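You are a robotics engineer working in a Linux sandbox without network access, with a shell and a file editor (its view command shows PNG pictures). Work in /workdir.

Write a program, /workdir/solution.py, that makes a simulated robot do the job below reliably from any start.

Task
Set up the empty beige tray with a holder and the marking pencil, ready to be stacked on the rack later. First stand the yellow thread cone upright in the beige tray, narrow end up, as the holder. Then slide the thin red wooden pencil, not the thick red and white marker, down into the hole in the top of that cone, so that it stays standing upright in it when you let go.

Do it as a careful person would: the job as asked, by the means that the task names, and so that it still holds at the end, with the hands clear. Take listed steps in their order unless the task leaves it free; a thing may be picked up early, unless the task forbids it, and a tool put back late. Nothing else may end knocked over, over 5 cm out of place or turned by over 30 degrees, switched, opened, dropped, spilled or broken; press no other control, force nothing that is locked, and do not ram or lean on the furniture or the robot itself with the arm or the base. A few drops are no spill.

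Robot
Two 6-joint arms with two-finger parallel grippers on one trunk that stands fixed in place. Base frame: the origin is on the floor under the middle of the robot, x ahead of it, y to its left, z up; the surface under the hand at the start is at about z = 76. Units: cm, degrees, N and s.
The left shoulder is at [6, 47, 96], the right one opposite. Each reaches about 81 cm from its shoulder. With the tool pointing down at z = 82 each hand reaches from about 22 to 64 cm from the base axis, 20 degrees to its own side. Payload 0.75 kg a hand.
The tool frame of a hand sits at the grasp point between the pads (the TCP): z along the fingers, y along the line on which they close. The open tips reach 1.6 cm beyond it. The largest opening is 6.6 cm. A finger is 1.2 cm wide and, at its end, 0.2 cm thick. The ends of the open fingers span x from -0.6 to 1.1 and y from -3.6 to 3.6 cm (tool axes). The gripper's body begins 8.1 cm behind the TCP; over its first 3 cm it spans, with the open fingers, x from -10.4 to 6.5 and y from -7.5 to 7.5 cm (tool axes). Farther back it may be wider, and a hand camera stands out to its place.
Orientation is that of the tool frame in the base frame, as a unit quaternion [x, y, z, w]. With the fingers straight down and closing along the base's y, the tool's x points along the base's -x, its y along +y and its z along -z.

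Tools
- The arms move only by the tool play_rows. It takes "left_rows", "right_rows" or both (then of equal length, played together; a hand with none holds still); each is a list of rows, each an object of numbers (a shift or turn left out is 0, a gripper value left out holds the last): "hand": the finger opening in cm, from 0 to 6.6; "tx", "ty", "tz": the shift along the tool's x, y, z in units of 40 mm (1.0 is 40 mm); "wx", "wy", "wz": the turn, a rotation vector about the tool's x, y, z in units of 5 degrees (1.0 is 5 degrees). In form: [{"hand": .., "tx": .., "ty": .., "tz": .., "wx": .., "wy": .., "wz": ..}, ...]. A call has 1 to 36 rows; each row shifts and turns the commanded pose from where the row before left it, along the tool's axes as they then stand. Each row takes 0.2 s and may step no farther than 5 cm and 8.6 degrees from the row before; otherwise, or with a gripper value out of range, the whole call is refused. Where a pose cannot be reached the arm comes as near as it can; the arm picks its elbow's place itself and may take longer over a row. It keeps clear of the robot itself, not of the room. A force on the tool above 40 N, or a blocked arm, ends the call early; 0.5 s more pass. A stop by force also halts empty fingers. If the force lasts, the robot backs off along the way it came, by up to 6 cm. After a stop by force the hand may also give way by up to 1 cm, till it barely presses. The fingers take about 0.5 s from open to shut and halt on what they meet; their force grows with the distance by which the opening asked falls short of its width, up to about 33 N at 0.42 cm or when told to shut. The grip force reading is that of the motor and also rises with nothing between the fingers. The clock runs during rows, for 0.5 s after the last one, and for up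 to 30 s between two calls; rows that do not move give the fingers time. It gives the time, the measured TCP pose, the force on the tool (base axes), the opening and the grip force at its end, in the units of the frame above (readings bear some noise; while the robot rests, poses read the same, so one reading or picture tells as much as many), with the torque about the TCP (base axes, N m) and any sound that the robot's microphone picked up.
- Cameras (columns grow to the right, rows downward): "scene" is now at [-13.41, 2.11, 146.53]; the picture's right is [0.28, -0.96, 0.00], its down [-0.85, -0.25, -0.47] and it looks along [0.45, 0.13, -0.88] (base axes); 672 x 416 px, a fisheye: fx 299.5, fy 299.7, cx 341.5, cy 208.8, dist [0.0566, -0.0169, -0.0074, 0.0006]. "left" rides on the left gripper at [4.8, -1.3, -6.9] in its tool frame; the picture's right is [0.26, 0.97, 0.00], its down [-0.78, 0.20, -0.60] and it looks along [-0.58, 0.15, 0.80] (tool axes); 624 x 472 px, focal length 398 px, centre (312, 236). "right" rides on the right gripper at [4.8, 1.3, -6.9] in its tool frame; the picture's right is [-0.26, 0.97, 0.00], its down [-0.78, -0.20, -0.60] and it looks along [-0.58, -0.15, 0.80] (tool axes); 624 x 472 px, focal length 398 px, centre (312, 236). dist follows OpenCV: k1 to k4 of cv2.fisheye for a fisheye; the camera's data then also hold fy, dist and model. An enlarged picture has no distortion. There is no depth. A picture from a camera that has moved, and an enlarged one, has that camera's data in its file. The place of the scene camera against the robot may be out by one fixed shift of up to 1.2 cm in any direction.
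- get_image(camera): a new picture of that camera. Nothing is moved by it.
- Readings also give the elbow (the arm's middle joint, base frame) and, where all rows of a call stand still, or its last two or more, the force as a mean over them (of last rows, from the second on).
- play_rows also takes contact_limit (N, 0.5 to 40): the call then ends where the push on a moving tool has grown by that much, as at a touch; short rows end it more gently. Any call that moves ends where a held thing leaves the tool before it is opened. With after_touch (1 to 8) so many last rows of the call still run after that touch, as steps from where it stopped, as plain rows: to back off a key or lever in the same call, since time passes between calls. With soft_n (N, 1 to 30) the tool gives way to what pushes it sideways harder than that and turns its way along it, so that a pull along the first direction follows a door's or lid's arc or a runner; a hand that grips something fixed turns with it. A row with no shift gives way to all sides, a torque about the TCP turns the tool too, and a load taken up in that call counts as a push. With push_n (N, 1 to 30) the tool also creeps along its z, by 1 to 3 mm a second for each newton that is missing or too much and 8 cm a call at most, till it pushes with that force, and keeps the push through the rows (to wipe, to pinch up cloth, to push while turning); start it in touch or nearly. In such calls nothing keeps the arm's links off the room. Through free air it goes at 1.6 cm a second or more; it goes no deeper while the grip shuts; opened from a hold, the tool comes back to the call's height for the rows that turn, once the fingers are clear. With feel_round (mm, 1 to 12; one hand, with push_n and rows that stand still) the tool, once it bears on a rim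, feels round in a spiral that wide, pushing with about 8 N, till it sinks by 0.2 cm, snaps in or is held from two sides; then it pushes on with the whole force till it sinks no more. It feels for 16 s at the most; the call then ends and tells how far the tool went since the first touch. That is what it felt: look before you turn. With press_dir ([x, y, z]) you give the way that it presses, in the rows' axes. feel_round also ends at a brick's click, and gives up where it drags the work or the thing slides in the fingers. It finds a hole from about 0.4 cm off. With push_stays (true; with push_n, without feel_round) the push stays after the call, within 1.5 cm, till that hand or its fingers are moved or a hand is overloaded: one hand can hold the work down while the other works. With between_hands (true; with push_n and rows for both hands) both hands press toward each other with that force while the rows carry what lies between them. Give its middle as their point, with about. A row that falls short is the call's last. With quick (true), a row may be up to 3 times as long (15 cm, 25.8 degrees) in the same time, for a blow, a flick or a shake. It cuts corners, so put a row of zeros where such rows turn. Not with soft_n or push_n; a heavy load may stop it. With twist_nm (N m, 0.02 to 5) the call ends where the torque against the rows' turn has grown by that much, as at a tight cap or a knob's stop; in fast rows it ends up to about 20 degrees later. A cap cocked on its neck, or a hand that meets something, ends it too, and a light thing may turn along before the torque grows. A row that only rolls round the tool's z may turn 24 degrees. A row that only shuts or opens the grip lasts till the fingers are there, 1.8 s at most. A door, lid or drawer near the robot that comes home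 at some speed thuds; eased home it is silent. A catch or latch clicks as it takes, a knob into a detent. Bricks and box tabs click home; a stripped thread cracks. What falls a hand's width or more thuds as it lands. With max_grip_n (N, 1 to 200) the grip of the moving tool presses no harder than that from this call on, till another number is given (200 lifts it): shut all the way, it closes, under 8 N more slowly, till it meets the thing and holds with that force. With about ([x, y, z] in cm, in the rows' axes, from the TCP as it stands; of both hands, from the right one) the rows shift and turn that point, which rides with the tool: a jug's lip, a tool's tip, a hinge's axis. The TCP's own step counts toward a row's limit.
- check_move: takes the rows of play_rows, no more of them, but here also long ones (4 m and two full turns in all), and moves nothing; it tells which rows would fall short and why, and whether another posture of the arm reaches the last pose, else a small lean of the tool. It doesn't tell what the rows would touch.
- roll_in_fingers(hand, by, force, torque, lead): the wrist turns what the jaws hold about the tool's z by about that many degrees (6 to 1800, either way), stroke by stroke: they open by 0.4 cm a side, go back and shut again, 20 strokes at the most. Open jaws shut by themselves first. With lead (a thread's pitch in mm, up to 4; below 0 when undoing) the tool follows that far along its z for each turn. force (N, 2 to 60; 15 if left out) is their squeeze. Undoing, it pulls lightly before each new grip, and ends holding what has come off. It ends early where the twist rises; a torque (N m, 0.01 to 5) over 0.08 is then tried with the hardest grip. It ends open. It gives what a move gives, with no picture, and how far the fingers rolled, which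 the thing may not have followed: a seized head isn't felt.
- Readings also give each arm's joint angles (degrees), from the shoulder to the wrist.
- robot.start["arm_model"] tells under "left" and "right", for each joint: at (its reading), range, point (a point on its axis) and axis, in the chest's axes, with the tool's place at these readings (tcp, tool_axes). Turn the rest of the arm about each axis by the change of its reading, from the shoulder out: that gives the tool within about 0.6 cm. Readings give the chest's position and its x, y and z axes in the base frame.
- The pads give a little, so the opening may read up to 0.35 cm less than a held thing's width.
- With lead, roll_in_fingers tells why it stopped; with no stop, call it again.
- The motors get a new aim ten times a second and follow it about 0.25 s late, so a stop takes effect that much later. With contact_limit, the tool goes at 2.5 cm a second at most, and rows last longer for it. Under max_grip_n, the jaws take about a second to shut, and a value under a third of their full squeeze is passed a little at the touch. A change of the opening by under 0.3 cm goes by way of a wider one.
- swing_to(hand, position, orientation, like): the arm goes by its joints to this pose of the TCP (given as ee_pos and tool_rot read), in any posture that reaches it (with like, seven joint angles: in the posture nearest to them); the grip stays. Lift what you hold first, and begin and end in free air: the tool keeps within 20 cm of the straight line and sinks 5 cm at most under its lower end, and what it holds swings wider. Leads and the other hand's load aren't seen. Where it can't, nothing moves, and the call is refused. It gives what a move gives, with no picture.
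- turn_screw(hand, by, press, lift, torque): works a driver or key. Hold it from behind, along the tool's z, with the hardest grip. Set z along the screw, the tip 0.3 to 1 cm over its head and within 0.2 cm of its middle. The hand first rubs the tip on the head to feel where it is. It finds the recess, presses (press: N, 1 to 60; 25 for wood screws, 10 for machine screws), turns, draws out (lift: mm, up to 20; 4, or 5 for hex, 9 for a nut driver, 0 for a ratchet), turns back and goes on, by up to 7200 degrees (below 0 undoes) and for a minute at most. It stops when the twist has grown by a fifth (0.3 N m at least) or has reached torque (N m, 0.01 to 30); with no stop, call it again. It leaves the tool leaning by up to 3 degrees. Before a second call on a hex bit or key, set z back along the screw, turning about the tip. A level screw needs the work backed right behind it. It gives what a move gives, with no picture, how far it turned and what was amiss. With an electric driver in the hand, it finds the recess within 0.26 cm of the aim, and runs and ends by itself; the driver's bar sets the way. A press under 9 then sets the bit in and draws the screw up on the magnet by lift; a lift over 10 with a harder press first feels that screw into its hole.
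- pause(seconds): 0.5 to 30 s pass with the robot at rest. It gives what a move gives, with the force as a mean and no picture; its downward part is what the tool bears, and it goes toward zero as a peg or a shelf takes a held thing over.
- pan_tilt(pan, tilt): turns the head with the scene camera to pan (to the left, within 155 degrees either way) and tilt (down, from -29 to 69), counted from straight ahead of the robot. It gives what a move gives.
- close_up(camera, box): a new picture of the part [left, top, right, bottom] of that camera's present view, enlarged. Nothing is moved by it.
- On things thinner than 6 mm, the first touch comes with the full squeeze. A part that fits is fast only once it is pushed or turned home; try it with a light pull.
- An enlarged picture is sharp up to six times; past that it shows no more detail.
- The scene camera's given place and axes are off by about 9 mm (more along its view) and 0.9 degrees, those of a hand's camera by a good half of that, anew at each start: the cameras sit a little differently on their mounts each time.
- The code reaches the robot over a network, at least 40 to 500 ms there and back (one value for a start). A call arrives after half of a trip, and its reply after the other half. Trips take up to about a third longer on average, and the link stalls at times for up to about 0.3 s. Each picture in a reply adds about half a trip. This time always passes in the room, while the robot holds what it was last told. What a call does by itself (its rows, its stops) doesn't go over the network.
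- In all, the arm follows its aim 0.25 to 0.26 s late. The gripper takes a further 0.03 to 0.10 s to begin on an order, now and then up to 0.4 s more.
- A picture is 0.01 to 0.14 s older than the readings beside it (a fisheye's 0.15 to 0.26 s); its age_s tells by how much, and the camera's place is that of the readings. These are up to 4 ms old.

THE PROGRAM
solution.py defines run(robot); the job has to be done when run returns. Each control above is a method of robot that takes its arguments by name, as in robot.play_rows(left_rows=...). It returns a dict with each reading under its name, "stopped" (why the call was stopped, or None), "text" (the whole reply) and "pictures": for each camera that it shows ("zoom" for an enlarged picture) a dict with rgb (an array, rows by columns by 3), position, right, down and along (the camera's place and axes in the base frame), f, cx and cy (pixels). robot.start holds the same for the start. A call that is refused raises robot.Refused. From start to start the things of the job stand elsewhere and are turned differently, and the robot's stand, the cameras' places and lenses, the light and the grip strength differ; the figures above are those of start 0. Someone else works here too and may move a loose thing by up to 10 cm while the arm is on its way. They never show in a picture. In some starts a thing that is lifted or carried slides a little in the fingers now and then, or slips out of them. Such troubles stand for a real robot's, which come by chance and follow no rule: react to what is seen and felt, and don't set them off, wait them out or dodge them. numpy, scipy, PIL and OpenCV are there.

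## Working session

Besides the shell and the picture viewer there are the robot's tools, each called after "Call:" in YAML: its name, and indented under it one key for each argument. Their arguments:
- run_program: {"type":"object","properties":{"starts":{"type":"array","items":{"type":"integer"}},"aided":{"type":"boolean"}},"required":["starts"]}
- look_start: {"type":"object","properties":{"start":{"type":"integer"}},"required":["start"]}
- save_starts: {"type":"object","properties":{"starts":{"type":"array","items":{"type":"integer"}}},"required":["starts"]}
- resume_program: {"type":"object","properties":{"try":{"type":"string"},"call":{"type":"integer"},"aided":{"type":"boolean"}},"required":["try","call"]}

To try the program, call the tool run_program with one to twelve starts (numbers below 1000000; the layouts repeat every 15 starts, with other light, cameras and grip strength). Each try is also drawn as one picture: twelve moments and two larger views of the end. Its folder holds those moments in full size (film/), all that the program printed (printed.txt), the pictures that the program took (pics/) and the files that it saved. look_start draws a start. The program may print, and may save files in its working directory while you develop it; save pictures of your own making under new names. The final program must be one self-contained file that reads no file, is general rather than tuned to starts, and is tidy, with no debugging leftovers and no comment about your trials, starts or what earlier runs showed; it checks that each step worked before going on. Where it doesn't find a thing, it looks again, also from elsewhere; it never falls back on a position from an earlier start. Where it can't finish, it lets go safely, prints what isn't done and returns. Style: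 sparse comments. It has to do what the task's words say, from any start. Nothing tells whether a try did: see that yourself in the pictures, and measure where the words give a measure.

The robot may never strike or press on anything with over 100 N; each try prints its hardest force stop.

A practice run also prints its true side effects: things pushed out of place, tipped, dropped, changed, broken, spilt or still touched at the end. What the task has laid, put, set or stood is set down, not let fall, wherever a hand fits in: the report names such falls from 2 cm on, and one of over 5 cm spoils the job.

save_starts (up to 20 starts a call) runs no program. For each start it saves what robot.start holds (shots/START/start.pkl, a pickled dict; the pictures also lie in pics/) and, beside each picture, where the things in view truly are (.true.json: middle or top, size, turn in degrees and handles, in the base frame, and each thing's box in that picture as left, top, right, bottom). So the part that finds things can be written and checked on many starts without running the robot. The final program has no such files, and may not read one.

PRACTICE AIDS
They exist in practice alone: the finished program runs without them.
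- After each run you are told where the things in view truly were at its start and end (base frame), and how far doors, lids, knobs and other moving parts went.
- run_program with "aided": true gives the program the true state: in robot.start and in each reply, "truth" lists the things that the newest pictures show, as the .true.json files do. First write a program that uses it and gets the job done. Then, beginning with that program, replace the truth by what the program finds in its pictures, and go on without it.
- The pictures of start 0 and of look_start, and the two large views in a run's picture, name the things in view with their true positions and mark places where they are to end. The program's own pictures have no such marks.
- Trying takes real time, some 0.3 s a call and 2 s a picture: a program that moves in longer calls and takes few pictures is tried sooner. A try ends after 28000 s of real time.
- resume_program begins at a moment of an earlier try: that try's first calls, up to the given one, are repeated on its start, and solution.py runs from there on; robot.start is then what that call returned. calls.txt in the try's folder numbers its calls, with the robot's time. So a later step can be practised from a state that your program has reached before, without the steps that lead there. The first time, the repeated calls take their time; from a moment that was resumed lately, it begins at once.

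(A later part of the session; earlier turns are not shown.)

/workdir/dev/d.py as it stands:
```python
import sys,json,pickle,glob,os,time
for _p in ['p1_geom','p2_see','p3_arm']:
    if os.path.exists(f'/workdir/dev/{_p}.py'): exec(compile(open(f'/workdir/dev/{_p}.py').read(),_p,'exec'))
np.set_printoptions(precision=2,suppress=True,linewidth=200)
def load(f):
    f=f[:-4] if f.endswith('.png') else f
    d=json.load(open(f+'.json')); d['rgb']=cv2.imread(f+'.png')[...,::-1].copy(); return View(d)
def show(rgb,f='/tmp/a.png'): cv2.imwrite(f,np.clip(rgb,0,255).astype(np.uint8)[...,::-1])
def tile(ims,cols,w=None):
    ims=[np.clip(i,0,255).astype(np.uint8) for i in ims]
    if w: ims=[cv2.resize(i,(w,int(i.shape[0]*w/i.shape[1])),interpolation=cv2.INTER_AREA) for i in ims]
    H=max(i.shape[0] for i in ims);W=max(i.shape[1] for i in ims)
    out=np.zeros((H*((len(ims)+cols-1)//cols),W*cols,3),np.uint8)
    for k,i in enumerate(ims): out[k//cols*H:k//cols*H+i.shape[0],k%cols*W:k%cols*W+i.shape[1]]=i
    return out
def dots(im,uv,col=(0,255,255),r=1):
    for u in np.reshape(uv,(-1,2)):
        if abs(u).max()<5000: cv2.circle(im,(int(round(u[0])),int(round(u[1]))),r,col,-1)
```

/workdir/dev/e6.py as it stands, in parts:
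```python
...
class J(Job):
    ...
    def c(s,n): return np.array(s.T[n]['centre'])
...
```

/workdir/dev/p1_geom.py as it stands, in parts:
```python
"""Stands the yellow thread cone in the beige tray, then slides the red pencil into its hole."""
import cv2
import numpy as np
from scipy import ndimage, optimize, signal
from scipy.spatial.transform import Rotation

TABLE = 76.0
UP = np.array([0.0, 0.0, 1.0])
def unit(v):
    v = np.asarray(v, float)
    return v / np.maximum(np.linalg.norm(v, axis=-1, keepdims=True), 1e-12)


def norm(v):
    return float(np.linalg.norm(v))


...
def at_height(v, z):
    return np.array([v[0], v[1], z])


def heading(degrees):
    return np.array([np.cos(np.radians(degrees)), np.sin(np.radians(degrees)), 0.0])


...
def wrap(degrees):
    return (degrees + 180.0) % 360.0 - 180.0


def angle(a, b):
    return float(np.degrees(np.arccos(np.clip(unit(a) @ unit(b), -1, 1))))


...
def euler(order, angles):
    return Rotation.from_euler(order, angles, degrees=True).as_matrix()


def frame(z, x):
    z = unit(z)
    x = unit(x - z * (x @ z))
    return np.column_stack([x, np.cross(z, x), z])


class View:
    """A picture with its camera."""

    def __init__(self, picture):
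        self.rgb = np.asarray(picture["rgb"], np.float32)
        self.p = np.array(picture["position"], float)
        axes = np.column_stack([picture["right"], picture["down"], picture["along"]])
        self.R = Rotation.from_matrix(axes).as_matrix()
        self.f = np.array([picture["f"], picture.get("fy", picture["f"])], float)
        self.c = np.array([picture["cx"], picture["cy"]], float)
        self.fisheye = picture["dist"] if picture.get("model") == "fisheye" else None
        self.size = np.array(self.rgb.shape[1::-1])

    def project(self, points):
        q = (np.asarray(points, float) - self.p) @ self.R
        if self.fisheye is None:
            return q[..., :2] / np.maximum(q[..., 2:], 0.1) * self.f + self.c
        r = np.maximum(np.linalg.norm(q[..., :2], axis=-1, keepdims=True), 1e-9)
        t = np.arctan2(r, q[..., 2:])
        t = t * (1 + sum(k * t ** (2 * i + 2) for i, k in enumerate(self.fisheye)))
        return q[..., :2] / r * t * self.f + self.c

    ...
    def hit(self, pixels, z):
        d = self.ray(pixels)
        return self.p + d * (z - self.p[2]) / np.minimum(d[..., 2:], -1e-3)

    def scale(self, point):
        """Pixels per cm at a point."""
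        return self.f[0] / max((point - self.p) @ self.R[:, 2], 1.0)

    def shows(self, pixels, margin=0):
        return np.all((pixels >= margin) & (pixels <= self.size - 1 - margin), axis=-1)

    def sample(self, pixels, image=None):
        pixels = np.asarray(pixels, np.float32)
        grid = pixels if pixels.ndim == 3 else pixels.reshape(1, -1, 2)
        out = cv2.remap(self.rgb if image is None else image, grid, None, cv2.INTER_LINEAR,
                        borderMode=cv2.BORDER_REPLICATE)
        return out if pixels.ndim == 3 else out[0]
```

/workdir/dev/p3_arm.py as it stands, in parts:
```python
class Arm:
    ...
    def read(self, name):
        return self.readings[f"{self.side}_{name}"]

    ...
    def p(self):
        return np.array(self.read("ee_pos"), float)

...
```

```bash
cd /workdir/runs; f(){ echo "== $1"; grep -v '^\.\.\.\|^Lq' 006_start$1/printed.txt | sed -n "$2" | sed 's/ None / /; s/(the readings.*one//; s/  */ /g; s/\.0\b//g' | cut -c1-190; }; f 14 3,8p; f 5 4,12p; f 8 '13,19p'; f 10 '13,19p'; f 12 '9,14p'; f 1 '2,8p'; f 4 '3,8p'
```

```text
== 14
stand 29.8 [36.89 -6.01 89.96] [119.9, 0.1, 0] w 6.61 [([41.7, 0.3, 81.8], -67, 0), ([36.1, 14.5, 77], -168, 0), ([45.3, -21.1, 76.4], -61, 0)]
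at 35.8 [4.160e+01 8.000e-02 8.429e+01] [119.8, 0.2, -0] w 6.61 [([41.7, 0.3, 81.8], -67, 0)]
grip 37.7 [41.52 0.18 84.24] [120.1, -0.2, -0.6] w 4.73 [([41, 0.8, 81.8], -64, 0)]
lift 40.5 [41.6 0.14 88.1 ] [120.3, 0.2, -0.3] w 4.73 [([41.1, 0.7, 85.6], -65, 1), ([36.1, 14.5, 77], -168, 0)]
carry 44 [36.31 14.16 90.13] [118.3, -0, -0.5] w 0.01 stopped in row 11 (right hand): the held thing left the tool; the commanded pose is now the measured one [([38.7, 17.7, 79.6], -3, 86), 
push 50.3 [36.15 14.54 83.14] [120.2, 0.1, 0] w 0.01 [([38.7, 17.7, 79.6], -3, 86)]
== 5
grip 26.6 [ 26.4 -15.92 84.26] [119.7, 0.1, -0.3] w 4.89 [([25.9, -15.2, 81.8], 61, 0)]
lift 29.5 [ 26.32 -16. 87.86] [120.2, 0.2, -0.3] w 4.22 [([25.9, -15.4, 82.6], 61, 1), ([31.1, 4, 77], 76, 0)]
carry 34.3 [31.19 4.02 88.01] [120, 0, -0.2] w 4.22 [([30.8, 4.5, 82.7], 67, 1), ([31.1, 4, 77], 76, 0)]
push 41.5 [31.58 4.74 87.48] [116.1, 0.4, 0.5] w 4.22 [([31.1, 5.3, 82.2], 67, 0)]
back 45.1 [27.91 -2.41 91.69] [118.2, 0.4, 0.5] w 6.59 [([31.1, 5.3, 82.2], 67, 0)]
hover 65.7 [ 22.54 -36.48 89.85] [180.2, -0.1, 130.5] w 6.59 [([23, -33.9, 76.4], 82, 0)]
low 76.2 [ 22.22 -39.28 81.09] [180, 0, 123.5] w 2.99 [([23, -33.9, 76.4], 82, 0)]
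push 77.8 [ 22.24 -39.28 80.92] [180, 0, 123.5] w 2.99 []
grip 79.3 [ 22.23 -39.28 80.87] [180, 0, 123.5] w 0.02 [([23, -33.9, 76.4], 82, 0)]
== 8
lift 73.9 [ 34.79 -33.84 81.67] [179.6, -0.3, -128.6] w 0.6 [([39.5, -37, 80.5], -32, 5)]
roll 83.8 [ 32.93 -21.95 104.07] [180.3, 0, -0.1] w 0.6 [([28.4, -25.5, 103.1], -142, 5)]
up 88.2 [ 33.14 -21.87 104.64] [89.3, 0, 0.1] w 0.53 [([34.3, -21.3, 98.8], 150, 87), ([34.6, 7.4, 82.2], 173, 0), ([33.8, 7.3, 77], 83, 0)]
 -30.05351815]
above 97.6 [ 34.29 6.36 105.04] [90.2, -12.3, 0.2] w 0.53 [([35, 7.1, 99.1], -175, 86), ([34.6, 7.4, 82.2], 173, 0)]
in 101.5 [ 33.8 6.7 103.96] [89.9, -11.7, -0] w 0.53 [([34.6, 7.5, 98], -177, 87), ([34.6, 7.4, 82.2], 173, 0)]
in 104 [ 33.71 6.66 103.01] [90, -11.7, 0.3] w 0.53 [([34.5, 7.5, 97.1], -176, 86), ([34.6, 7.4, 82.2], 173, 0)]
== 10
lift 63.6 [ 34.66 -44.88 81.58] [180.4, -0.5, 145.8] w 0.61 [([38.7, -40.9, 80.5], 44, 21)]
roll 88.9 [ 33. -21.89 104.12] [180, 0.1, -1] w 0.61 [([29.4, -25.8, 102.7], -131, 24)]
up 93.3 [ 33.17 -21.8 104.46] [89.3, 0.2, 0.1] w 0.61 [([33.5, -20.4, 99.2], -25, 94), ([38.5, -3.4, 82.2], 137, 0), ([38.5, -4.1, 77], -27, 0)]
 -18.37708908]
above 102 [ 37.98 -4.42 105.14] [90.1, -12.3, 0.1] w 0.61 [([37.5, -2.7, 99.6], -16, 93), ([38.5, -3.4, 82.2], 137, 0)]
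in 105.9 [ 39.09 -5.18 103.57] [89.9, -13.3, -0.3] w 0.61 [([38.6, -3.5, 98.1], -15, 93), ([38.5, -3.4, 82.2], 137, 0)]
in 107.2 [ 38.97 -5.04 102.62] [90, -13.7, 0.1] w 0.61 [([38.4, -3.3, 97.1], -15, 93), ([38.5, -3.4, 82.2], 137, 0)]
== 12
hover 60.2 [ 31.93 -31.17 89.97] [179.7, 0.1, -86.1] w 6.58 [([33.1, -33.6, 76.4], -63, 0)]
low 64.5 [ 30.59 -28.57 78.3 ] [180, 0.1, -80.1] w 3.01 [([33.1, -33.6, 76.4], -63, 0)]
push 66.9 [ 30.53 -28.59 77.58] [179.8, 0.2, -80] w 3.01 []
grip 68 [ 29.96 -28.96 77.58] [181.1, -0.1, -79.3] w 1.32 stopped in row 1 (right hand): the force on the tool passed its limit at 54 N [([32.6, -33.8, 76.4], -62, 18)]
lift 70.6 [ 29.9 -28.96 81.51] [181.2, -0, -79.6] w 1.32 [([32.3, -34, 76.4], -60, 0)]
roll 79.1 [ 33.21 -21.84 104.2 ] [179.9, 0, -0.2] w 1.32 [([32.3, -34, 76.4], -60, 0)]
== 1
stand 16 [ 26.06 -19.9 89.66] [120, -0.2, -0.1] w 6.62 [([24, -12.1, 81.8], 169, 0), ([30.2, 4, 77], 7, 0), ([33.5, -24.2, 76.4], -167, 0)]
stand 24.5 [ 20.2 -19.41 89.62] [120.4, 0.2, -0.1] w 6.62 [([24, -12.1, 81.8], 169, 0), ([30.2, 4, 77], 7, 0), ([33.5, -24.2, 76.4], -167, 0)]
at 32 [ 23.8 -12.6 84.63] [119.9, -0.2, -0.1] w 6.62 [([23.9, -11.5, 81.8], 173, 0)]
grip 33.8 [ 23.89 -12.56 84.66] [119.6, 0, 0.4] w 4.27 [([23, -11.1, 81.8], 174, 1)]
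lift 36.7 [ 23.76 -12.61 88.41] [119.9, 0.1, 0.3] w 3.69 [([23.3, -10.6, 82.8], 173, 1), ([30.2, 4, 77], 7, 0)]
carry 41.2 [30.2 3.97 88.43] [120.1, -0.1, -0.1] w 3.69 [([29.7, 5.9, 82.8], 175, 1), ([30.2, 4, 77], 7, 0)]
push 48.9 [29.92 3.49 87.14] [123.8, -0.1, 0.2] w 3.86 [([29.5, 5.8, 82.4], 177, 5)]
== 4
at 21.1 [ 39.77 -21.98 84.39] [120.1, -0.3, 0.4] w 6.6 [([40.9, -21.8, 81.8], -121, 0)]
grip 23.1 [ 39.89 -21.99 84.38] [120.1, -0.1, 0.3] w 4.38 [([41.6, -22.6, 81.8], -119, 0)]
lift 25.5 [ 39.93 -22.04 88.18] [120.1, -0.1, 0.4] w 4.38 [([41.5, -22.5, 85.6], -119, 1), ([34.3, -2.8, 77], 140, 0)]
carry 30.3 [34.11 -2.77 88.05] [120.2, 0.3, 0] w 4.37 [([35.7, -2.5, 85.4], -98, 1), ([34.3, -2.8, 77], 140, 0)]
push 37.2 [34.47 -2.78 84.9 ] [119.2, 0, -0.3] w 4.37 [([36.2, -2.6, 82.2], -98, 0)]
back 40.8 [30.25 -9.44 89.81] [120.9, -0.2, 0.1] w 6.54 [([36.2, -2.6, 82.2], -98, 0)]
```

```bash
cd /workdir; cat >> dev/d.py <<'E'
CN,PN,TN='thread cone','pencil','button tray'
def data(run): return pickle.load(open(f'/workdir/runs/{run}/data.pkl','rb'))
R6=[f'006_start{s}' for s in (1,2,3,4,5,7,8,10,12,14)]
def white(v):
    g=np.stack(np.meshgrid(np.arange(36,56,1.),np.arange(-50,45,1.),[76.]),-1).reshape(-1,3)
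    uv=v.project(g); c=v.sample(uv[v.shows(uv)]); s=c.sum(1)
    return np.median(c[s>0.7*np.percentile(s,75)],0)
E
cat > /tmp/t.py <<'E'
from d import *
import matplotlib
E
./py /tmp/t.py 2>&1 | tail -1
cat > /tmp/t.py <<'E'
from d import *
ims=[]
for r in R6:
    D=data(r); W={c:white(load(f'runs/{r}/pics/000_{c}')) for c in('left','right')}
    W['scene']=white(View(D[0]['pic']))
    print(r,{k:w.astype(int).tolist() for k,w in W.items()})
    for tag,cam in (('survey','scene'),('stand','right'),('above','left'),('above','scene')):
        e=[e for e in D if e['tag']==tag and e['cam']==cam]
        if not e: continue
        v=View(e[-1]['pic']); c=cv2.GaussianBlur(v.rgb,(0,0),1)/W[cam]+0.03
        rg=np.log(c[...,0]/c[...,1]); gb=np.log(c[...,1]/c[...,2])
        if r in (R6[3],R6[5],R6[7]):
            f=np.stack([rg*255/1.0,gb*255/1.2,-gb*255/0.6],-1); ims.append(cv2.resize(np.clip(f,0,255),(390,330),interpolation=cv2.INTER_AREA))
show(tile(ims,4))
E
./py /tmp/t.py
```

```text
ModuleNotFoundError: No module named 'matplotlib'
006_start1 {'left': [174, 159, 122], 'right': [194, 177, 144], 'scene': [169, 162, 131]}
006_start2 {'left': [185, 168, 127], 'right': [180, 170, 138], 'scene': [161, 148, 122]}
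006_start3 {'left': [151, 146, 123], 'right': [171, 156, 131], 'scene': [166, 158, 134]}
006_start4 {'left': [196, 172, 129], 'right': [166, 155, 128], 'scene': [191, 169, 128]}
006_start5 {'left': [195, 167, 124], 'right': [199, 168, 133], 'scene': [171, 152, 119]}
006_start7 {'left': [170, 157, 123], 'right': [153, 143, 122], 'scene': [183, 175, 149]}
006_start8 {'left': [177, 158, 128], 'right': [165, 151, 130], 'scene': [158, 147, 126]}
006_start10 {'left': [164, 151, 119], 'right': [170, 159, 135], 'scene': [193, 176, 143]}
006_start12 {'left': [222, 211, 173], 'right': [205, 197, 167], 'scene': [199, 190, 155]}
006_start14 {'left': [220, 201, 159], 'right': [202, 190, 154], 'scene': [209, 195, 163]}
```

View /tmp/a.png

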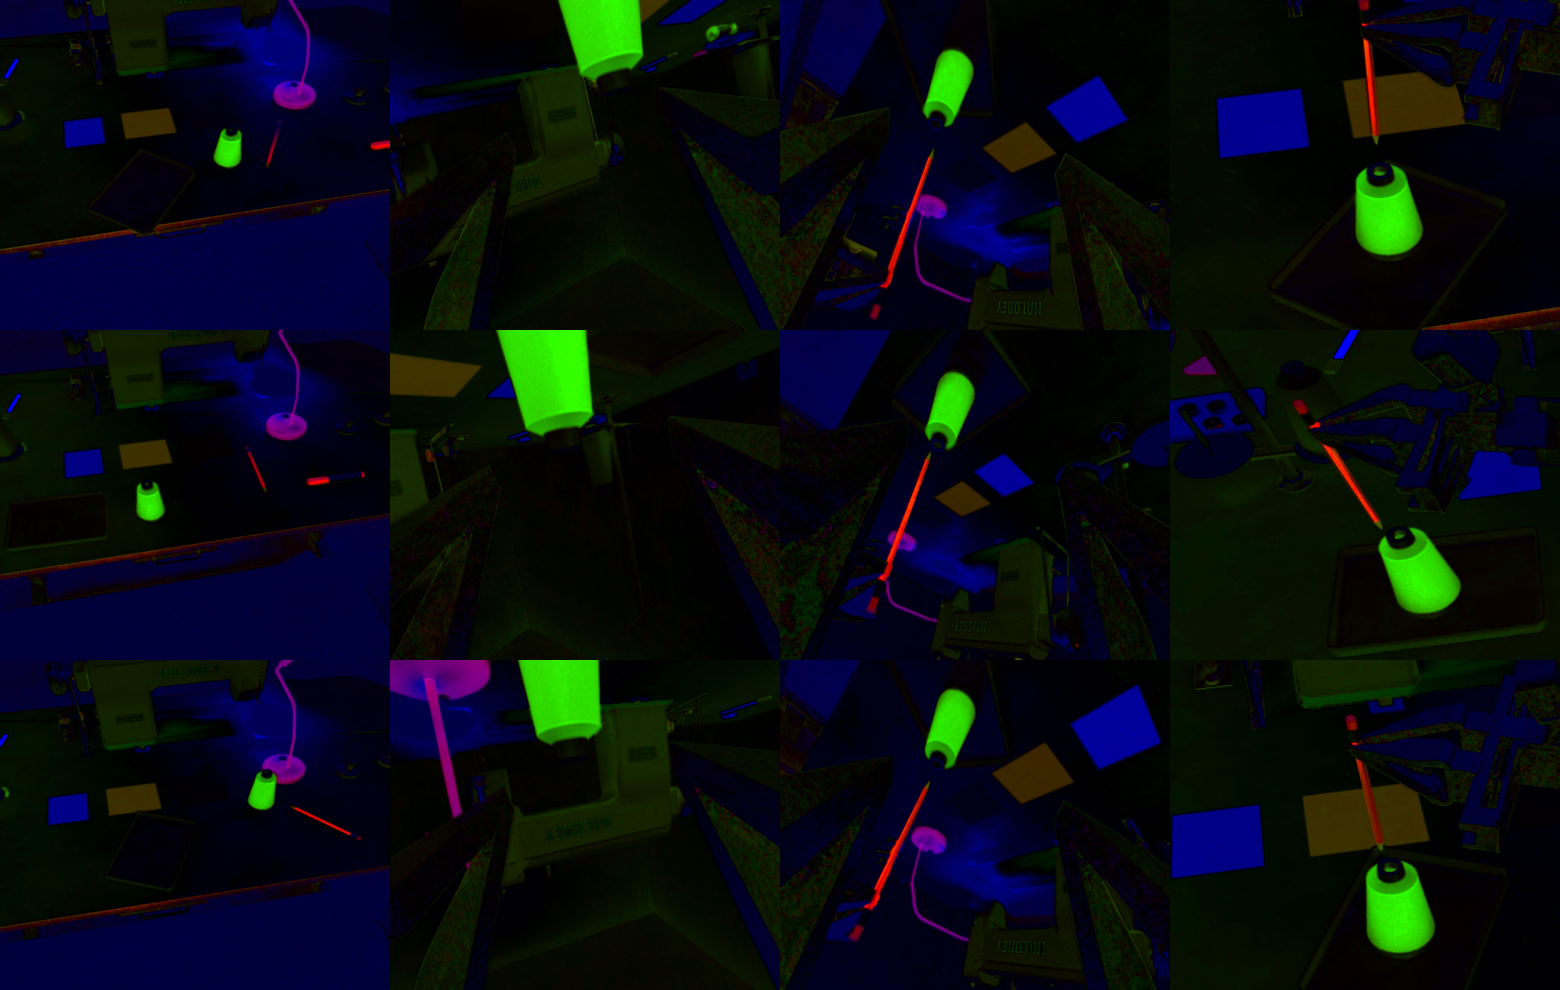

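```bash
cd /workdir/dev; python3 - <<'E'
s=open('p1_geom.py').read()
s=s.replace('''    def __init__(self, picture):
        self.rgb = np.asarray(picture["rgb"], np.float32)
''','''    def __init__(self, picture, table_colour=1.0):
        self.rgb = (picture["rgb"] / table_colour).astype(np.float32)
''')
s=s.replace('''    def project(self, points):''','''    @cached_property
    def tint(self):
        """Per pixel: redness, yellowness and brightness, all relative to the table."""
        c = cv2.GaussianBlur(self.rgb, (0, 0), 0.8)
        log = np.log(c + 0.03)
        return np.dstack([log[..., 0] - log[..., 1], log[..., 1] - log[..., 2], c.max(-1)])

    def project(self, points):''')
s=s.replace('''import cv2
import numpy as np
from scipy import ndimage, optimize, signal
''','''from dataclasses import dataclass
from functools import cached_property
from itertools import product

import cv2
import numpy as np
from scipy import ndimage, optimize
''')
s+='''
    def tint_at(self, points):
        """The tint at places in the room; black where the picture does not show them."""
        pixels = self.project(points)
        return self.sample(pixels, self.tint) * self.shows(pixels)[..., None]
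'''
open('p1_geom.py','w').write(s)
E
cat > p2_see.py <<'E'


CONE_HEIGHT = 11.6
CONE_PROFILE = [(1.2, 3.1), (10.0, 2.2), (10.4, 1.2)]
PENCIL_LENGTH = 17.2
TRAY_HALF = np.array([10.0, 7.0])
TRAY_FLOOR = 0.4


@dataclass
class Rod:
    """The cone or the pencil: the end that belongs down, and the way to its other end."""
    foot: np.ndarray
    axis: np.ndarray

    def at(self, height):
        return self.foot + np.multiply.outer(height, self.axis)

    @property
    def tilt(self):
        return angle(self.axis, UP)


@dataclass
class Tray:
    centre: np.ndarray
    yaw: float

    def local(self, points):
        return ((points - self.centre) @ euler("Z", self.yaw))[..., :2]

    def inside(self, points):
        """How far points lie within the rim, seen from above."""
        return np.min(TRAY_HALF - np.abs(self.local(points)), axis=-1)


def table_grid(x_range, y_range, step, z):
    xs, ys = np.arange(*x_range, step), np.arange(*y_range, step)
    return np.stack(np.meshgrid(xs, ys, [z], indexing="ij"), -1)[:, :, 0]


def table_colour(view):
    pixels = view.project(table_grid((36, 56), (-50, 45), 1.0, TABLE).reshape(-1, 3))
    colours = view.sample(pixels[view.shows(pixels)])
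    total = colours.sum(1)
    return np.median(colours[total > 0.7 * np.percentile(total, 75)], axis=0)


def yellow_outlines(view):
    """Edge points of the yellow patches in a picture, the largest patch first."""
    red, yellow, bright = np.moveaxis(view.tint, -1, 0)
    mask = (yellow > 0.55) & (red > -0.1) & (red < 0.36) & (bright > 0.1)
    mask = cv2.morphologyEx(mask.astype(np.uint8), cv2.MORPH_OPEN, np.ones((3, 3), np.uint8))
    smooth = cv2.GaussianBlur(mask.astype(np.float32), (0, 0), 2.0)
    slope = np.dstack(np.gradient(smooth)[::-1])
    contours = cv2.findContours(mask, cv2.RETR_EXTERNAL, cv2.CHAIN_APPROX_NONE)[0]
    outlines = []
    for contour in sorted(contours, key=cv2.contourArea, reverse=True)[:4]:
        points = contour[::max(1, len(contour) // 220), 0].astype(float)
        points = points[view.shows(points, 6)]
        if cv2.contourArea(contour) < 150 or len(points) < 30:
            continue
        out = -unit(view.sample(points, slope))
        steps = np.arange(-3.5, 4.6, 0.5)
        across = view.sample(points[:, None] + steps[:, None] * out[:, None])
        change = across[:, :1] - across[:, -1:]
        share = ((across - across[:, -1:]) * change).sum(-1) / ((change**2).sum(-1) + 1e-6)
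        edge = steps[0] - 0.25 + 0.5 * np.clip(share, 0, 1).sum(1)
        weight = np.where(across[:, -1].max(-1) > 0.3, 1.0, 0.3)
        outlines.append((points + edge[:, None] * out, weight, cv2.contourArea(contour)))
    return outlines


def cone_hull(view, cone):
    t = np.linspace(0, 2 * np.pi, 48, endpoint=False)
    ring = np.column_stack([np.cos(t), np.sin(t)]) @ frame(cone.axis, view.p - cone.foot)[:, :2].T
    pixels = view.project(np.vstack([cone.at(h) + r * ring for h, r in CONE_PROFILE]))
    return pixels[cv2.convexHull(pixels.astype(np.float32), returnPoints=False)[:, 0]]


def fit_cone(view, outline, guess, place_slack, tilt_slack):
    """The cone whose outline fits the edge points best, and the share of them that it explains."""
    points, weight, _ = outline
    axes = frame(guess.axis, view.p - guess.foot)

    def cone(x):
        axis = unit(axes @ [x[3], x[4], 1.0])
        return Rod(guess.at(6.0) + x[:3] - 6.0 * axis, axis)

    def outside(x):
        hull = cone_hull(view, cone(x))
        normal = unit((np.roll(hull, -1, 0) - hull) @ [[0, -1], [1, 0]])
        return (points @ normal.T - (hull * normal).sum(1)).max(1)

    x = np.zeros(5)
    stiffness = 3.0 / np.array([*place_slack, *np.radians([tilt_slack] * 2)])
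    fine = max(0.8, 0.03 * view.scale(guess.at(6.0)))
    for tolerance in (30 * fine, 5 * fine, fine):
        def misfit(x):
            e = outside(x) / tolerance
            return np.r_[weight * np.sign(e) * np.sqrt(np.log1p(e * e)), x * stiffness * fine / tolerance]
        x = optimize.least_squares(misfit, x, x_scale=[1, 1, 1, 0.2, 0.2], max_nfev=25, ftol=1e-4).x
    return cone(x), float(np.average(np.abs(outside(x)) < 1.5 * fine, weights=weight))


def cone_cover(view, cone):
    """The share of the cone's outline, as far as no hand hides it, that is yellow."""
    mask = np.zeros(view.rgb.shape[:2], np.uint8)
    cv2.fillConvexPoly(mask, np.clip(cone_hull(view, cone), -5000, 5000).astype(np.int32), 1)
    _, yellow, bright = view.tint[mask > 0].T
    return np.sum(yellow > 0.55) / max(1, np.sum((yellow > 0.55) | (bright > 0.4)))


def track_cone(view, guess, tilt_slack=4.0):
    """The cone near where it is expected, or None."""
    for outline in yellow_outlines(view)[:1]:
        cone, share = fit_cone(view, outline, guess, [4.0] * 3, tilt_slack)
        if share > 0.5 and cone_cover(view, cone) > 0.7:
            return cone
    return None


def find_cone(view):
    """The cone standing, leaning or lying anywhere on the table, or None."""
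    for outline in yellow_outlines(view):
        middle = outline[0].mean(0)
        place = view.hit(middle, TABLE + 5.6)
        if not (10 < place[0] < 80 and abs(place[1]) < 75 and outline[2] > 10 * view.scale(place)**2):
            continue
        fits = [fit_cone(view, outline, Rod(at_height(place, TABLE), UP), [4, 4, 0.5], 3.0)]
        if fits[0][1] < 0.8:
            place = view.hit(middle, TABLE + 3.0)
            fits += [fit_cone(view, outline, Rod(place - 5.6 * heading(yaw), heading(yaw)), [4, 4, 0.5], 25.0)
                     for yaw in range(0, 360, 45)]
        cone, share = max(fits, key=lambda fit: fit[1])
        if share > 0.5 and cone_cover(view, cone) > 0.7:
            ray = cone.at(5.6) - view.p
            height = TABLE + 0.2 + max(5.6 * cone.axis[2] + 2.9 * norm(cone.axis[:2]), 2.7)
            return Rod(view.p + ray * (height - view.p[2]) / ray[2] - 5.6 * cone.axis, cone.axis)
    return None


def turned_grids(centre, half, step, yaws):
    """Square grids on a level plane; the first index runs along the yaw."""
    s = np.arange(-half, half, step)
    for yaw in yaws:
        yield yaw, centre + s[:, None, None] * heading(yaw) + s[None, :, None] * heading(yaw + 90)


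def either_side(image, reach, axis):
    return np.roll(image, reach, axis), np.roll(image, -reach, axis)


def find_tray(view, centre, half, yaws=range(0, 180, 3)):
    """The rectangle of the tray's shaded walls, and how clearly it shows."""
    step = 0.25
    best = (None, 0.0)
    for yaw, grid in turned_grids(at_height(centre, TABLE + 1.0), half, step, yaws):
        red, yellow, bright = np.moveaxis(view.tint_at(grid), -1, 0)
        beige = (np.abs(red) < 0.15) & (np.abs(yellow) < 0.25) & (bright > 0.2)
        level = cv2.GaussianBlur(np.log(bright + 0.05), (0, 0), 1.2)
        sides = []
        for axis in (0, 1):
            shade = np.minimum(*either_side(level, 6, axis)) - level
            shade = np.clip(shade / 0.12, -0.3, 1) * np.logical_and(*either_side(beige, 6, axis)) * beige
            shade = ndimage.uniform_filter1d(shade, int((2 * TRAY_HALF[1 - axis] - 2) / step), 1 - axis)
            sides += either_side(ndimage.uniform_filter1d(shade, 3, axis), round((TRAY_HALF[axis] - 0.2) / step), axis)
        score = sum(np.sqrt(np.maximum(side, 0) + 0.05) for side in sides)**2 / 16 - 0.05
        score *= cv2.blur(beige.astype(np.float32), (40, 60)) > 0.3
        i = np.unravel_index(score.argmax(), score.shape)
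        if score[i] > best[1]:
            best = (Tray(at_height(grid[i], TABLE), yaw), float(score[i]))
    return best


def find_lamp(view):
    red, yellow, bright = np.moveaxis(view.tint, -1, 0)
    pink = ((red > 0.35) & (yellow < -0.3) & (bright > 0.3)).astype(np.uint8)
    pink = cv2.morphologyEx(pink, cv2.MORPH_CLOSE, np.ones((7, 7), np.uint8))
    depth = cv2.distanceTransform(pink, cv2.DIST_L2, 5)
    place = view.hit(np.argwhere(depth > 0.7 * depth.max() - 1e-6).mean(0)[::-1], TABLE + 2.0)
    return at_height(place, TABLE) if depth.max() > 1.5 * view.scale(place) else None


def paint(tint):
    """How much a tint is the pencil's red rather than the lamp's pink or a dark corner."""
    red, yellow, bright = np.moveaxis(tint, -1, 0)
    return (red - 2.0 * np.clip(-yellow - 0.33, 0, 0.15)) * np.clip((bright - 0.08) / 0.1, 0, 1)


def red_strokes(view, centre, half, count=4):
    """The most likely places of a thin red line of the pencil's length lying on the table."""
    step, found = 0.25, []
    for yaw, grid in turned_grids(at_height(centre, TABLE + 0.5), half, step, range(0, 180, 3)):
        tint = view.tint_at(grid)
        red = paint(tint)
        ridge = np.clip((red - np.maximum(*either_side(red, 3, 1))) / 0.2, 0, 1)
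        ridge *= np.minimum(*either_side(tint[..., 2], 4, 1)) > 0.3
        score = ndimage.uniform_filter1d(ridge, int(13 / step), 0)
        score -= 0.5 * np.maximum(*either_side(score, int(16 / step), 0))
        for _ in range(2):
            i, j = np.unravel_index(score.argmax(), score.shape)
            found.append((score[i, j], grid[i, j], heading(yaw)))
            score[max(0, i - 60):i + 60, max(0, j - 12):j + 12] = 0
    strokes = []
    for score, middle, axis in sorted(found, key=lambda f: -f[0]):
        if score > 0.15 and all(norm(middle - other.at(8.6)) > 5 for other in strokes):
            strokes.append(Rod(middle - 8.6 * axis, axis))
    return strokes[:count]


def trace_pencil(view, guess, slack, span=(1.5, 14.8)):
    """The plane through the camera that holds the pencil: its normal, and how clear the line is."""
    heights = np.linspace(*span, 60)
    heights = heights[view.shows(view.project(guess.at(heights)), 2)]
    if len(heights) < 12:
        return None, 0.0
    heights = np.linspace(heights[0], heights[-1], 60)
    side = unit(np.cross(guess.axis, guess.foot - view.p))
    step = 0.05
    offsets = step * np.arange(-round((slack + 1) / step), round((slack + 1) / step) + 1)
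    strip = guess.at(heights)[:, None] + offsets[:, None] * side
    red = paint(view.tint_at(strip))
    core = ndimage.uniform_filter1d(red, 11, 1)
    ground = np.maximum(*either_side(ndimage.uniform_filter1d(red, 3, 1), 14, 1))
    ridge = np.clip((core - ground) / 0.25, 0, 1)
    ends = np.arange(20, len(offsets) - 20, 2)
    t, rows = np.linspace(0, 1, 60), np.arange(60)
    lines = np.rint(ends[:, None, None] * (1 - t) + ends[None, :, None] * t).astype(int)
    scores = (ridge[rows, lines] + 0.2 * (core - ground)[rows, lines]).mean(-1)
    line = lines[np.unravel_index(scores.argmax(), scores.shape)]
    good = ridge[rows, line] > 0.4
    if good.sum() < 12:
        return None, 0.0
    window = line[good, None] + np.arange(-13, 14)
    excess = red[rows[good, None], window] - ground[rows, line][good, None]
    mass = np.clip(excess / excess.max(1, keepdims=True) * 4 - 1, 0, 1)
    middle = (mass * offsets[window]).sum(1) / mass.sum(1)
    weight = np.ones(len(middle))
    for _ in range(6):
        fit = np.polyfit(heights[good], middle, 1, w=weight)
        weight = 1 / np.hypot(1, (np.polyval(fit, heights[good]) - middle) / 0.04)
    a, b = (guess.at(h) + np.polyval(fit, h) * side - view.p for h in span)
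    return unit(np.cross(a, b)), float(ridge[rows, line].mean())


def pencil_ends(view, guess, slack, hidden_below=-99.0):
    """Slides the pattern of point, paint, ferrule and eraser along a line: shift and match."""
    step = 0.05
    heights = np.arange(-slack - 2, PENCIL_LENGTH + slack + 2, step)
    side = unit(np.cross(guess.axis, guess.foot - view.p))
    tint = view.tint_at(guess.at(heights)[:, None] + np.arange(-8, 9)[:, None] * 0.1 * side)
    red = paint(tint)
    ridge = red[:, 5:12].max(1) - np.minimum(red[:, :2].mean(1), red[:, -2:].mean(1)).clip(0)
    wood = np.clip((tint[:, 7:10, 1].mean(1) - 0.05) / 0.15, 0, 1) * (ridge > 0.08)
    seen = ((tint[:, 6:11, 2].mean(1) > 0.3) | (ridge > 0.4)) & (heights > hidden_below)
    painted = (np.clip((ridge - 0.1) / 0.2, 0, 1) * (1 - wood) * 2 - 1) * seen
    shifts = np.arange(-slack, slack + step, step)
    h = heights - shifts[:, None]
    pattern = ((h > 1.5) & (h < 14.7)) | ((h > 16.1) & (h < PENCIL_LENGTH))
    match = (pattern @ painted + ((h > 0.4) & (h < 1.5)) @ (wood * seen)) * step
    return float(np.median(shifts[match > match.max() - 0.03])), float(match.max())


def onto_plane(rod, view, normal, free):
    """Shifts each end of a rod along `free` into a plane through the camera."""
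    a, b = (p - free * ((p - view.p) @ normal) / (free @ normal) for p in (rod.foot, rod.at(PENCIL_LENGTH)))
    return Rod((a + b) / 2 - unit(b - a) * PENCIL_LENGTH / 2, unit(b - a))


def lying_pencil(view, guess, slack, either_way=True):
    """The pencil lying near a guess, and how much of its pattern is seen (cm)."""
    for reach in (slack, 0.4):
        normal, _ = trace_pencil(view, guess, reach)
        if normal is None:
            return None, 0.0
        guess = onto_plane(guess, view, normal, unit(np.cross(guess.axis, UP)))
    options = [guess, Rod(guess.at(PENCIL_LENGTH), -guess.axis)][:1 + either_way]
    fits = [(rod, *pencil_ends(view, rod, slack + 1.5)) for rod in options]
    rod, shift, match = max(fits, key=lambda fit: fit[2])
    return Rod(rod.at(shift), rod.axis), match
E
cat >> d.py <<'E'
def views(r):
    D=data(r); W={c:table_colour(load(f'/workdir/runs/{r}/pics/000_{c}')) for c in('left','right')}
    W['scene']=table_colour(View(D[0]['pic']))
    for e in D: e['v']=View(e['pic'],W[e['cam']]); e['run']=r
    return D
def rgb8(v): return np.ascontiguousarray(np.clip(v.rgb*[185,172,140],0,255).astype(np.uint8))
def tcone(e):
    t=e['T'][CN]; return Rod(np.array(t['centre'])-5.8*UP,UP)
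def tpen(e):
    t=e['T'][PN]; d=heading(t['yaw']); return Rod(np.array(t['centre'])+8.6*d,-d)
E
cat > /tmp/t.py <<'E'
from d import *
for r in R6:
    D=views(r); o=r[9:]+': '
    e=D[0]; v=e['v']; t=time.time(); c=find_cone(v); t1=time.time()
    tr,sc=find_tray(v,np.array([40,-5,0]),40); t2=time.time(); la=find_lamp(v); st=red_strokes(v,np.array([40,-25,0]),42); t3=time.time()
    T=e['T']
    print(o,'cone',c and (c.foot-tcone(e).foot,round(c.tilt,1)),'tray',(tr.centre-T[TN]['centre'])[:2],wrap(2*(tr.yaw-T[TN]['yaw']))/2,round(sc,2),'lamp',la if la is None or 'gooseneck lamp' not in T else (la-T['gooseneck lamp']['centre'])[:2],'pen',[round(norm(s.at(8.6)-T[PN]['centre']),1) for s in st],'t',np.diff([t,t1,t2,t3]))
    for e in D:
        if e['tag']=='pencil':
            g=tpen(e); p,m=lying_pencil(e['v'],g,2.5); print('      pencil',p.at(8.6)-g.at(8.6),round(angle(p.axis,g.axis),1),round(m,1),[round(pencil_ends(e['v'],x,4)[1],1) for x in (p,Rod(p.at(17.2),-p.axis))],end=' ')
        if e['tag']=='placed':
            c=find_cone(e['v']); tr,sc=find_tray(e['v'],np.array(e['T'][TN]['centre']),18); print('placed',c and (c.foot-tcone(e).foot,round(c.tilt,1)),round(sc,2),end=' ')
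    print()
E
cd ..; ./py /tmp/t.py
```

```text
1:  cone (array([0.28, 0.84, 0.32]), 2.3) tray [0.84 1.22] 2.0 0.58 lamp [2.2  1.87] pen [0.8, 47.5, 41.0, 32.9] t [1.23 0.97 1.91]
      pencil [1.14 0.53 0.  ] 0.1 14.7 [14.7, 12.1] placed (array([ 0.68,  1.2 , -0.13]), 1.4) 0.52 
2:  cone (array([-2.21, -2.21,  0.23]), 0.6) tray [-1.89 -2.62] 0.0 0.88 lamp [ 57.93 -40.96  76.  ] pen [3.9, 41.5, 48.6, 33.9] t [0.91 0.91 1.63]
      pencil [-2.1  -2.24  0.  ] 0.6 14.0 [14.0, 11.2] placed (array([-1.45, -2.47, -0.17]), 0.6) 0.74 
3:  cone (array([-2.97,  1.53,  0.21]), 0.3) tray [-3.02  1.54] 0.0 0.73 lamp [ 67.77 -25.1   76.  ] pen [3.4, 32.1, 24.2, 8.2] t [0.86 0.87 0.8 ]
      pencil [-2.49  1.8   0.  ] 1.5 15.1 [15.1, 12.1] placed (array([-2.76,  1.38, -0.16]), 0.8) 0.77 
4:  cone (array([ 1.44, -0.47,  0.24]), 0.7) tray [ 1.45 -0.69] 1.0 0.8 lamp [0.7  1.14] pen [32.0, 0.9, 6.6, 40.5] t [0.74 0.84 0.77]
      pencil [ 1.92 -0.92  0.  ] 0.8 14.8 [14.8, 12.1] placed (array([ 1.96, -0.57, -0.18]), 0.4) 0.67 
5:  cone (array([-2.5 ,  0.14,  0.23]), 0.5) tray [-2.72 -0.19] -1.0 0.98 lamp [-2.19  0.55] pen [1.9, 38.5, 51.9, 45.4] t [1.   0.88 0.78]
      pencil [-2.03 -0.14  0.  ] 0.2 -0.1 [-0.1, -2.4] placed (array([-2.39, -0.02, -0.18]), 0.4) 0.89 
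7:  cone (array([-7.92,  0.6 ,  2.64]), 57.4) tray [-2.45 -0.64] -4.0 0.67 lamp None pen [3.3, 27.5, 32.5, 9.0] t [0.95 0.92 0.93]
      pencil [-2.57  0.86  0.  ] 0.4 14.7 [14.7, 12.1] placed (array([-2.17, -0.48, -0.15]), 1.1) 0.78 
8:  cone (array([ 0.43, -0.78,  0.22]), 0.4) tray [ 0.46 -1.05] -2.0 0.95 lamp [ 56.04 -33.69  76.  ] pen [1.5, 29.7, 38.3, 22.4] t [0.92 1.14 1.03]
      pencil [ 0.67 -0.88  0.  ] 0.0 8.2 [8.2, 7.5] placed (array([ 0.93, -1.  , -0.19]), 0.2) 0.8 
10:  cone (array([-3.3 , -0.92,  0.25]), 1.1) tray [-3.2  -1.21] 0.0 0.98 lamp [-2.7  -1.64] pen [2.8, 27.1, 34.2, 18.9] t [0.64 0.88 0.84]
      pencil [-2.91 -1.1   0.  ] 0.4 14.0 [14.0, 11.1] placed (array([-2.57, -1.07, -0.16]), 0.9) 0.84 
12:  cone (array([0.34, 1.56, 0.28]), 1.5) tray [0.24 1.05] -1.0 0.72 lamp [1.28 2.81] pen [42.5, 37.5, 3.4, 30.1] t [0.08 0.81 0.75]
      pencil [0.54 1.12 0.  ] 0.4 15.0 [15.0, 12.3] placed (array([ 0.7 ,  1.08, -0.19]), 0.2) 0.63 
14:  cone (array([-3.42,  2.25,  0.25]), 1.0) tray [-3.68  2.02] 3.0 0.67 lamp [-2.01  5.55] pen [3.4, 38.2, 32.2, 22.6] t [0.95 0.78 0.74]
      pencil [-2.93  2.23  0.  ] 1.2 15.3 [15.3, 12.1] placed (array([-2.47, -3.52,  6.72]), 105.8) 0.46 
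```

```bash
cd /workdir; cat > /tmp/t.py <<'E'
from d import *
import d
S=[]; ims=[]
for r in R6:
    D=views(r)
    for e in D:
        if (e['tag'],e['cam']) in(('cone','scene'),('stand','right'),('observe','left'),('mid','right')) and e['T'][CN]['tilt']==0:
            v=e['v']; o=yellow_outlines(v)
            if not o: continue
            c,sh=fit_cone(v,o[0],tcone(e),[4,4,4],5)
            if sh>0.4: S.append([v,o[0],c,e['tag']])
    if r in(R6[4],R6[6],R6[8]): ims.append(rgb8([e for e in D if e['tag']=='pencil'][0]['v']))
    if r==R6[5]: im7=rgb8(D[0]['v']); print('lamp tint',D[0]['v'].tint[165:172,495].round(2).tolist())
def res(P,report=False):
    d.CONE_PROFILE[:]=[(P[0],P[1]),(P[2],3.1),(P[3],P[4]),(P[5],P[6]),(P[7],1.15)]
    out=[]
    for v,o,c,tag in S:
        hull=cone_hull(v,c); n=unit((np.roll(hull,-1,0)-hull)@[[0,-1],[1,0]]); e=(o[0]@n.T-(hull*n).sum(1)).max(1)/max(0.8,0.03*v.scale(c.at(6.)))
        out.append(o[1]*np.sign(e)*np.sqrt(np.log1p(e*e)))
    return np.concatenate(out)
P=np.array([1.1,3.0,1.4,9.9,2.22,10.05,2.1,10.4])
for it in range(7):
    P=optimize.least_squares(lambda x:np.r_[res(x),(x[2]-1.4)*30,(x-P)*3],P,max_nfev=15).x; c0=(res(P)**2).sum(); sh={}
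    for s in S: s[2],q=fit_cone(s[0],s[1],s[2],[4,4,4],20); sh.setdefault(s[3],[]).append(q)
    print(P,round(c0),{k:round(np.mean(x),2) for k,x in sh.items()})
for k in (0,1,3):
    v,o,c,tag=S[4+k]; im=rgb8(v); cv2.polylines(im,[np.rint(cone_hull(v,c)).astype(np.int32)],True,(255,0,255),1); dots(im,o[0],r=0); ims.append(im)
print([round(s[2].tilt,1) for s in S if s[3]=='cone'])
show(tile(ims,3,500))
E
./py /tmp/t.py
```

```text
lamp tint [[-0.07000000029802322, -0.20000000298023224, 1.4800000190734863], [-0.03999999910593033, -0.20999999344348907, 1.4700000286102295], [0.019999999552965164, -0.23000000417232513, 1.399999976158142], [0.14000000059604645, -0.28999999165534973, 1.2100000381469727], [0.25, -0.3499999940395355, 1.059999942779541], [0.25999999046325684, -0.3499999940395355, 1.0700000524520874], [0.1599999964237213, -0.28999999165534973, 1.2599999904632568]]
[ 1.2   3.1   1.3  10.02  2.19 10.31  1.63 10.4 ] 9266 {'cone': np.float64(0.76), 'stand': np.float64(0.76), 'mid': np.float64(0.85), 'observe': np.float64(0.79)}
[ 1.2   3.1   1.32 10.04  2.19 10.34  1.65 10.38] 8928 {'cone': np.float64(0.76), 'stand': np.float64(0.81), 'mid': np.float64(0.84), 'observe': np.float64(0.79)}
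[ 1.2   3.11  1.32 10.05  2.19 10.34  1.66 10.35] 8717 {'cone': np.float64(0.76), 'stand': np.float64(0.84), 'mid': np.float64(0.84), 'observe': np.float64(0.79)}
[ 1.2   3.11  1.31 10.05  2.19 10.34  1.67 10.34] 8655 {'cone': np.float64(0.76), 'stand': np.float64(0.84), 'mid': np.float64(0.84), 'observe': np.float64(0.79)}
[ 1.2   3.11  1.3  10.05  2.19 10.34  1.67 10.34] 8651 {'cone': np.float64(0.76), 'stand': np.float64(0.84), 'mid': np.float64(0.84), 'observe': np.float64(0.79)}
[ 1.19  3.11  1.3  10.05  2.19 10.34  1.67 10.34] 8648 {'cone': np.float64(0.76), 'stand': np.float64(0.84), 'mid': np.float64(0.84), 'observe': np.float64(0.79)}
[ 1.19  3.11  1.3  10.05  2.19 10.34  1.67 10.34] 8654 {'cone': np.float64(0.76), 'stand': np.float64(0.84), 'mid': np.float64(0.84), 'observe': np.float64(0.79)}
[0.3, 0.7, 1.1, 0.7, 0.7, 0.5, 0.3, 1.5, 0.7, 1.2]
```

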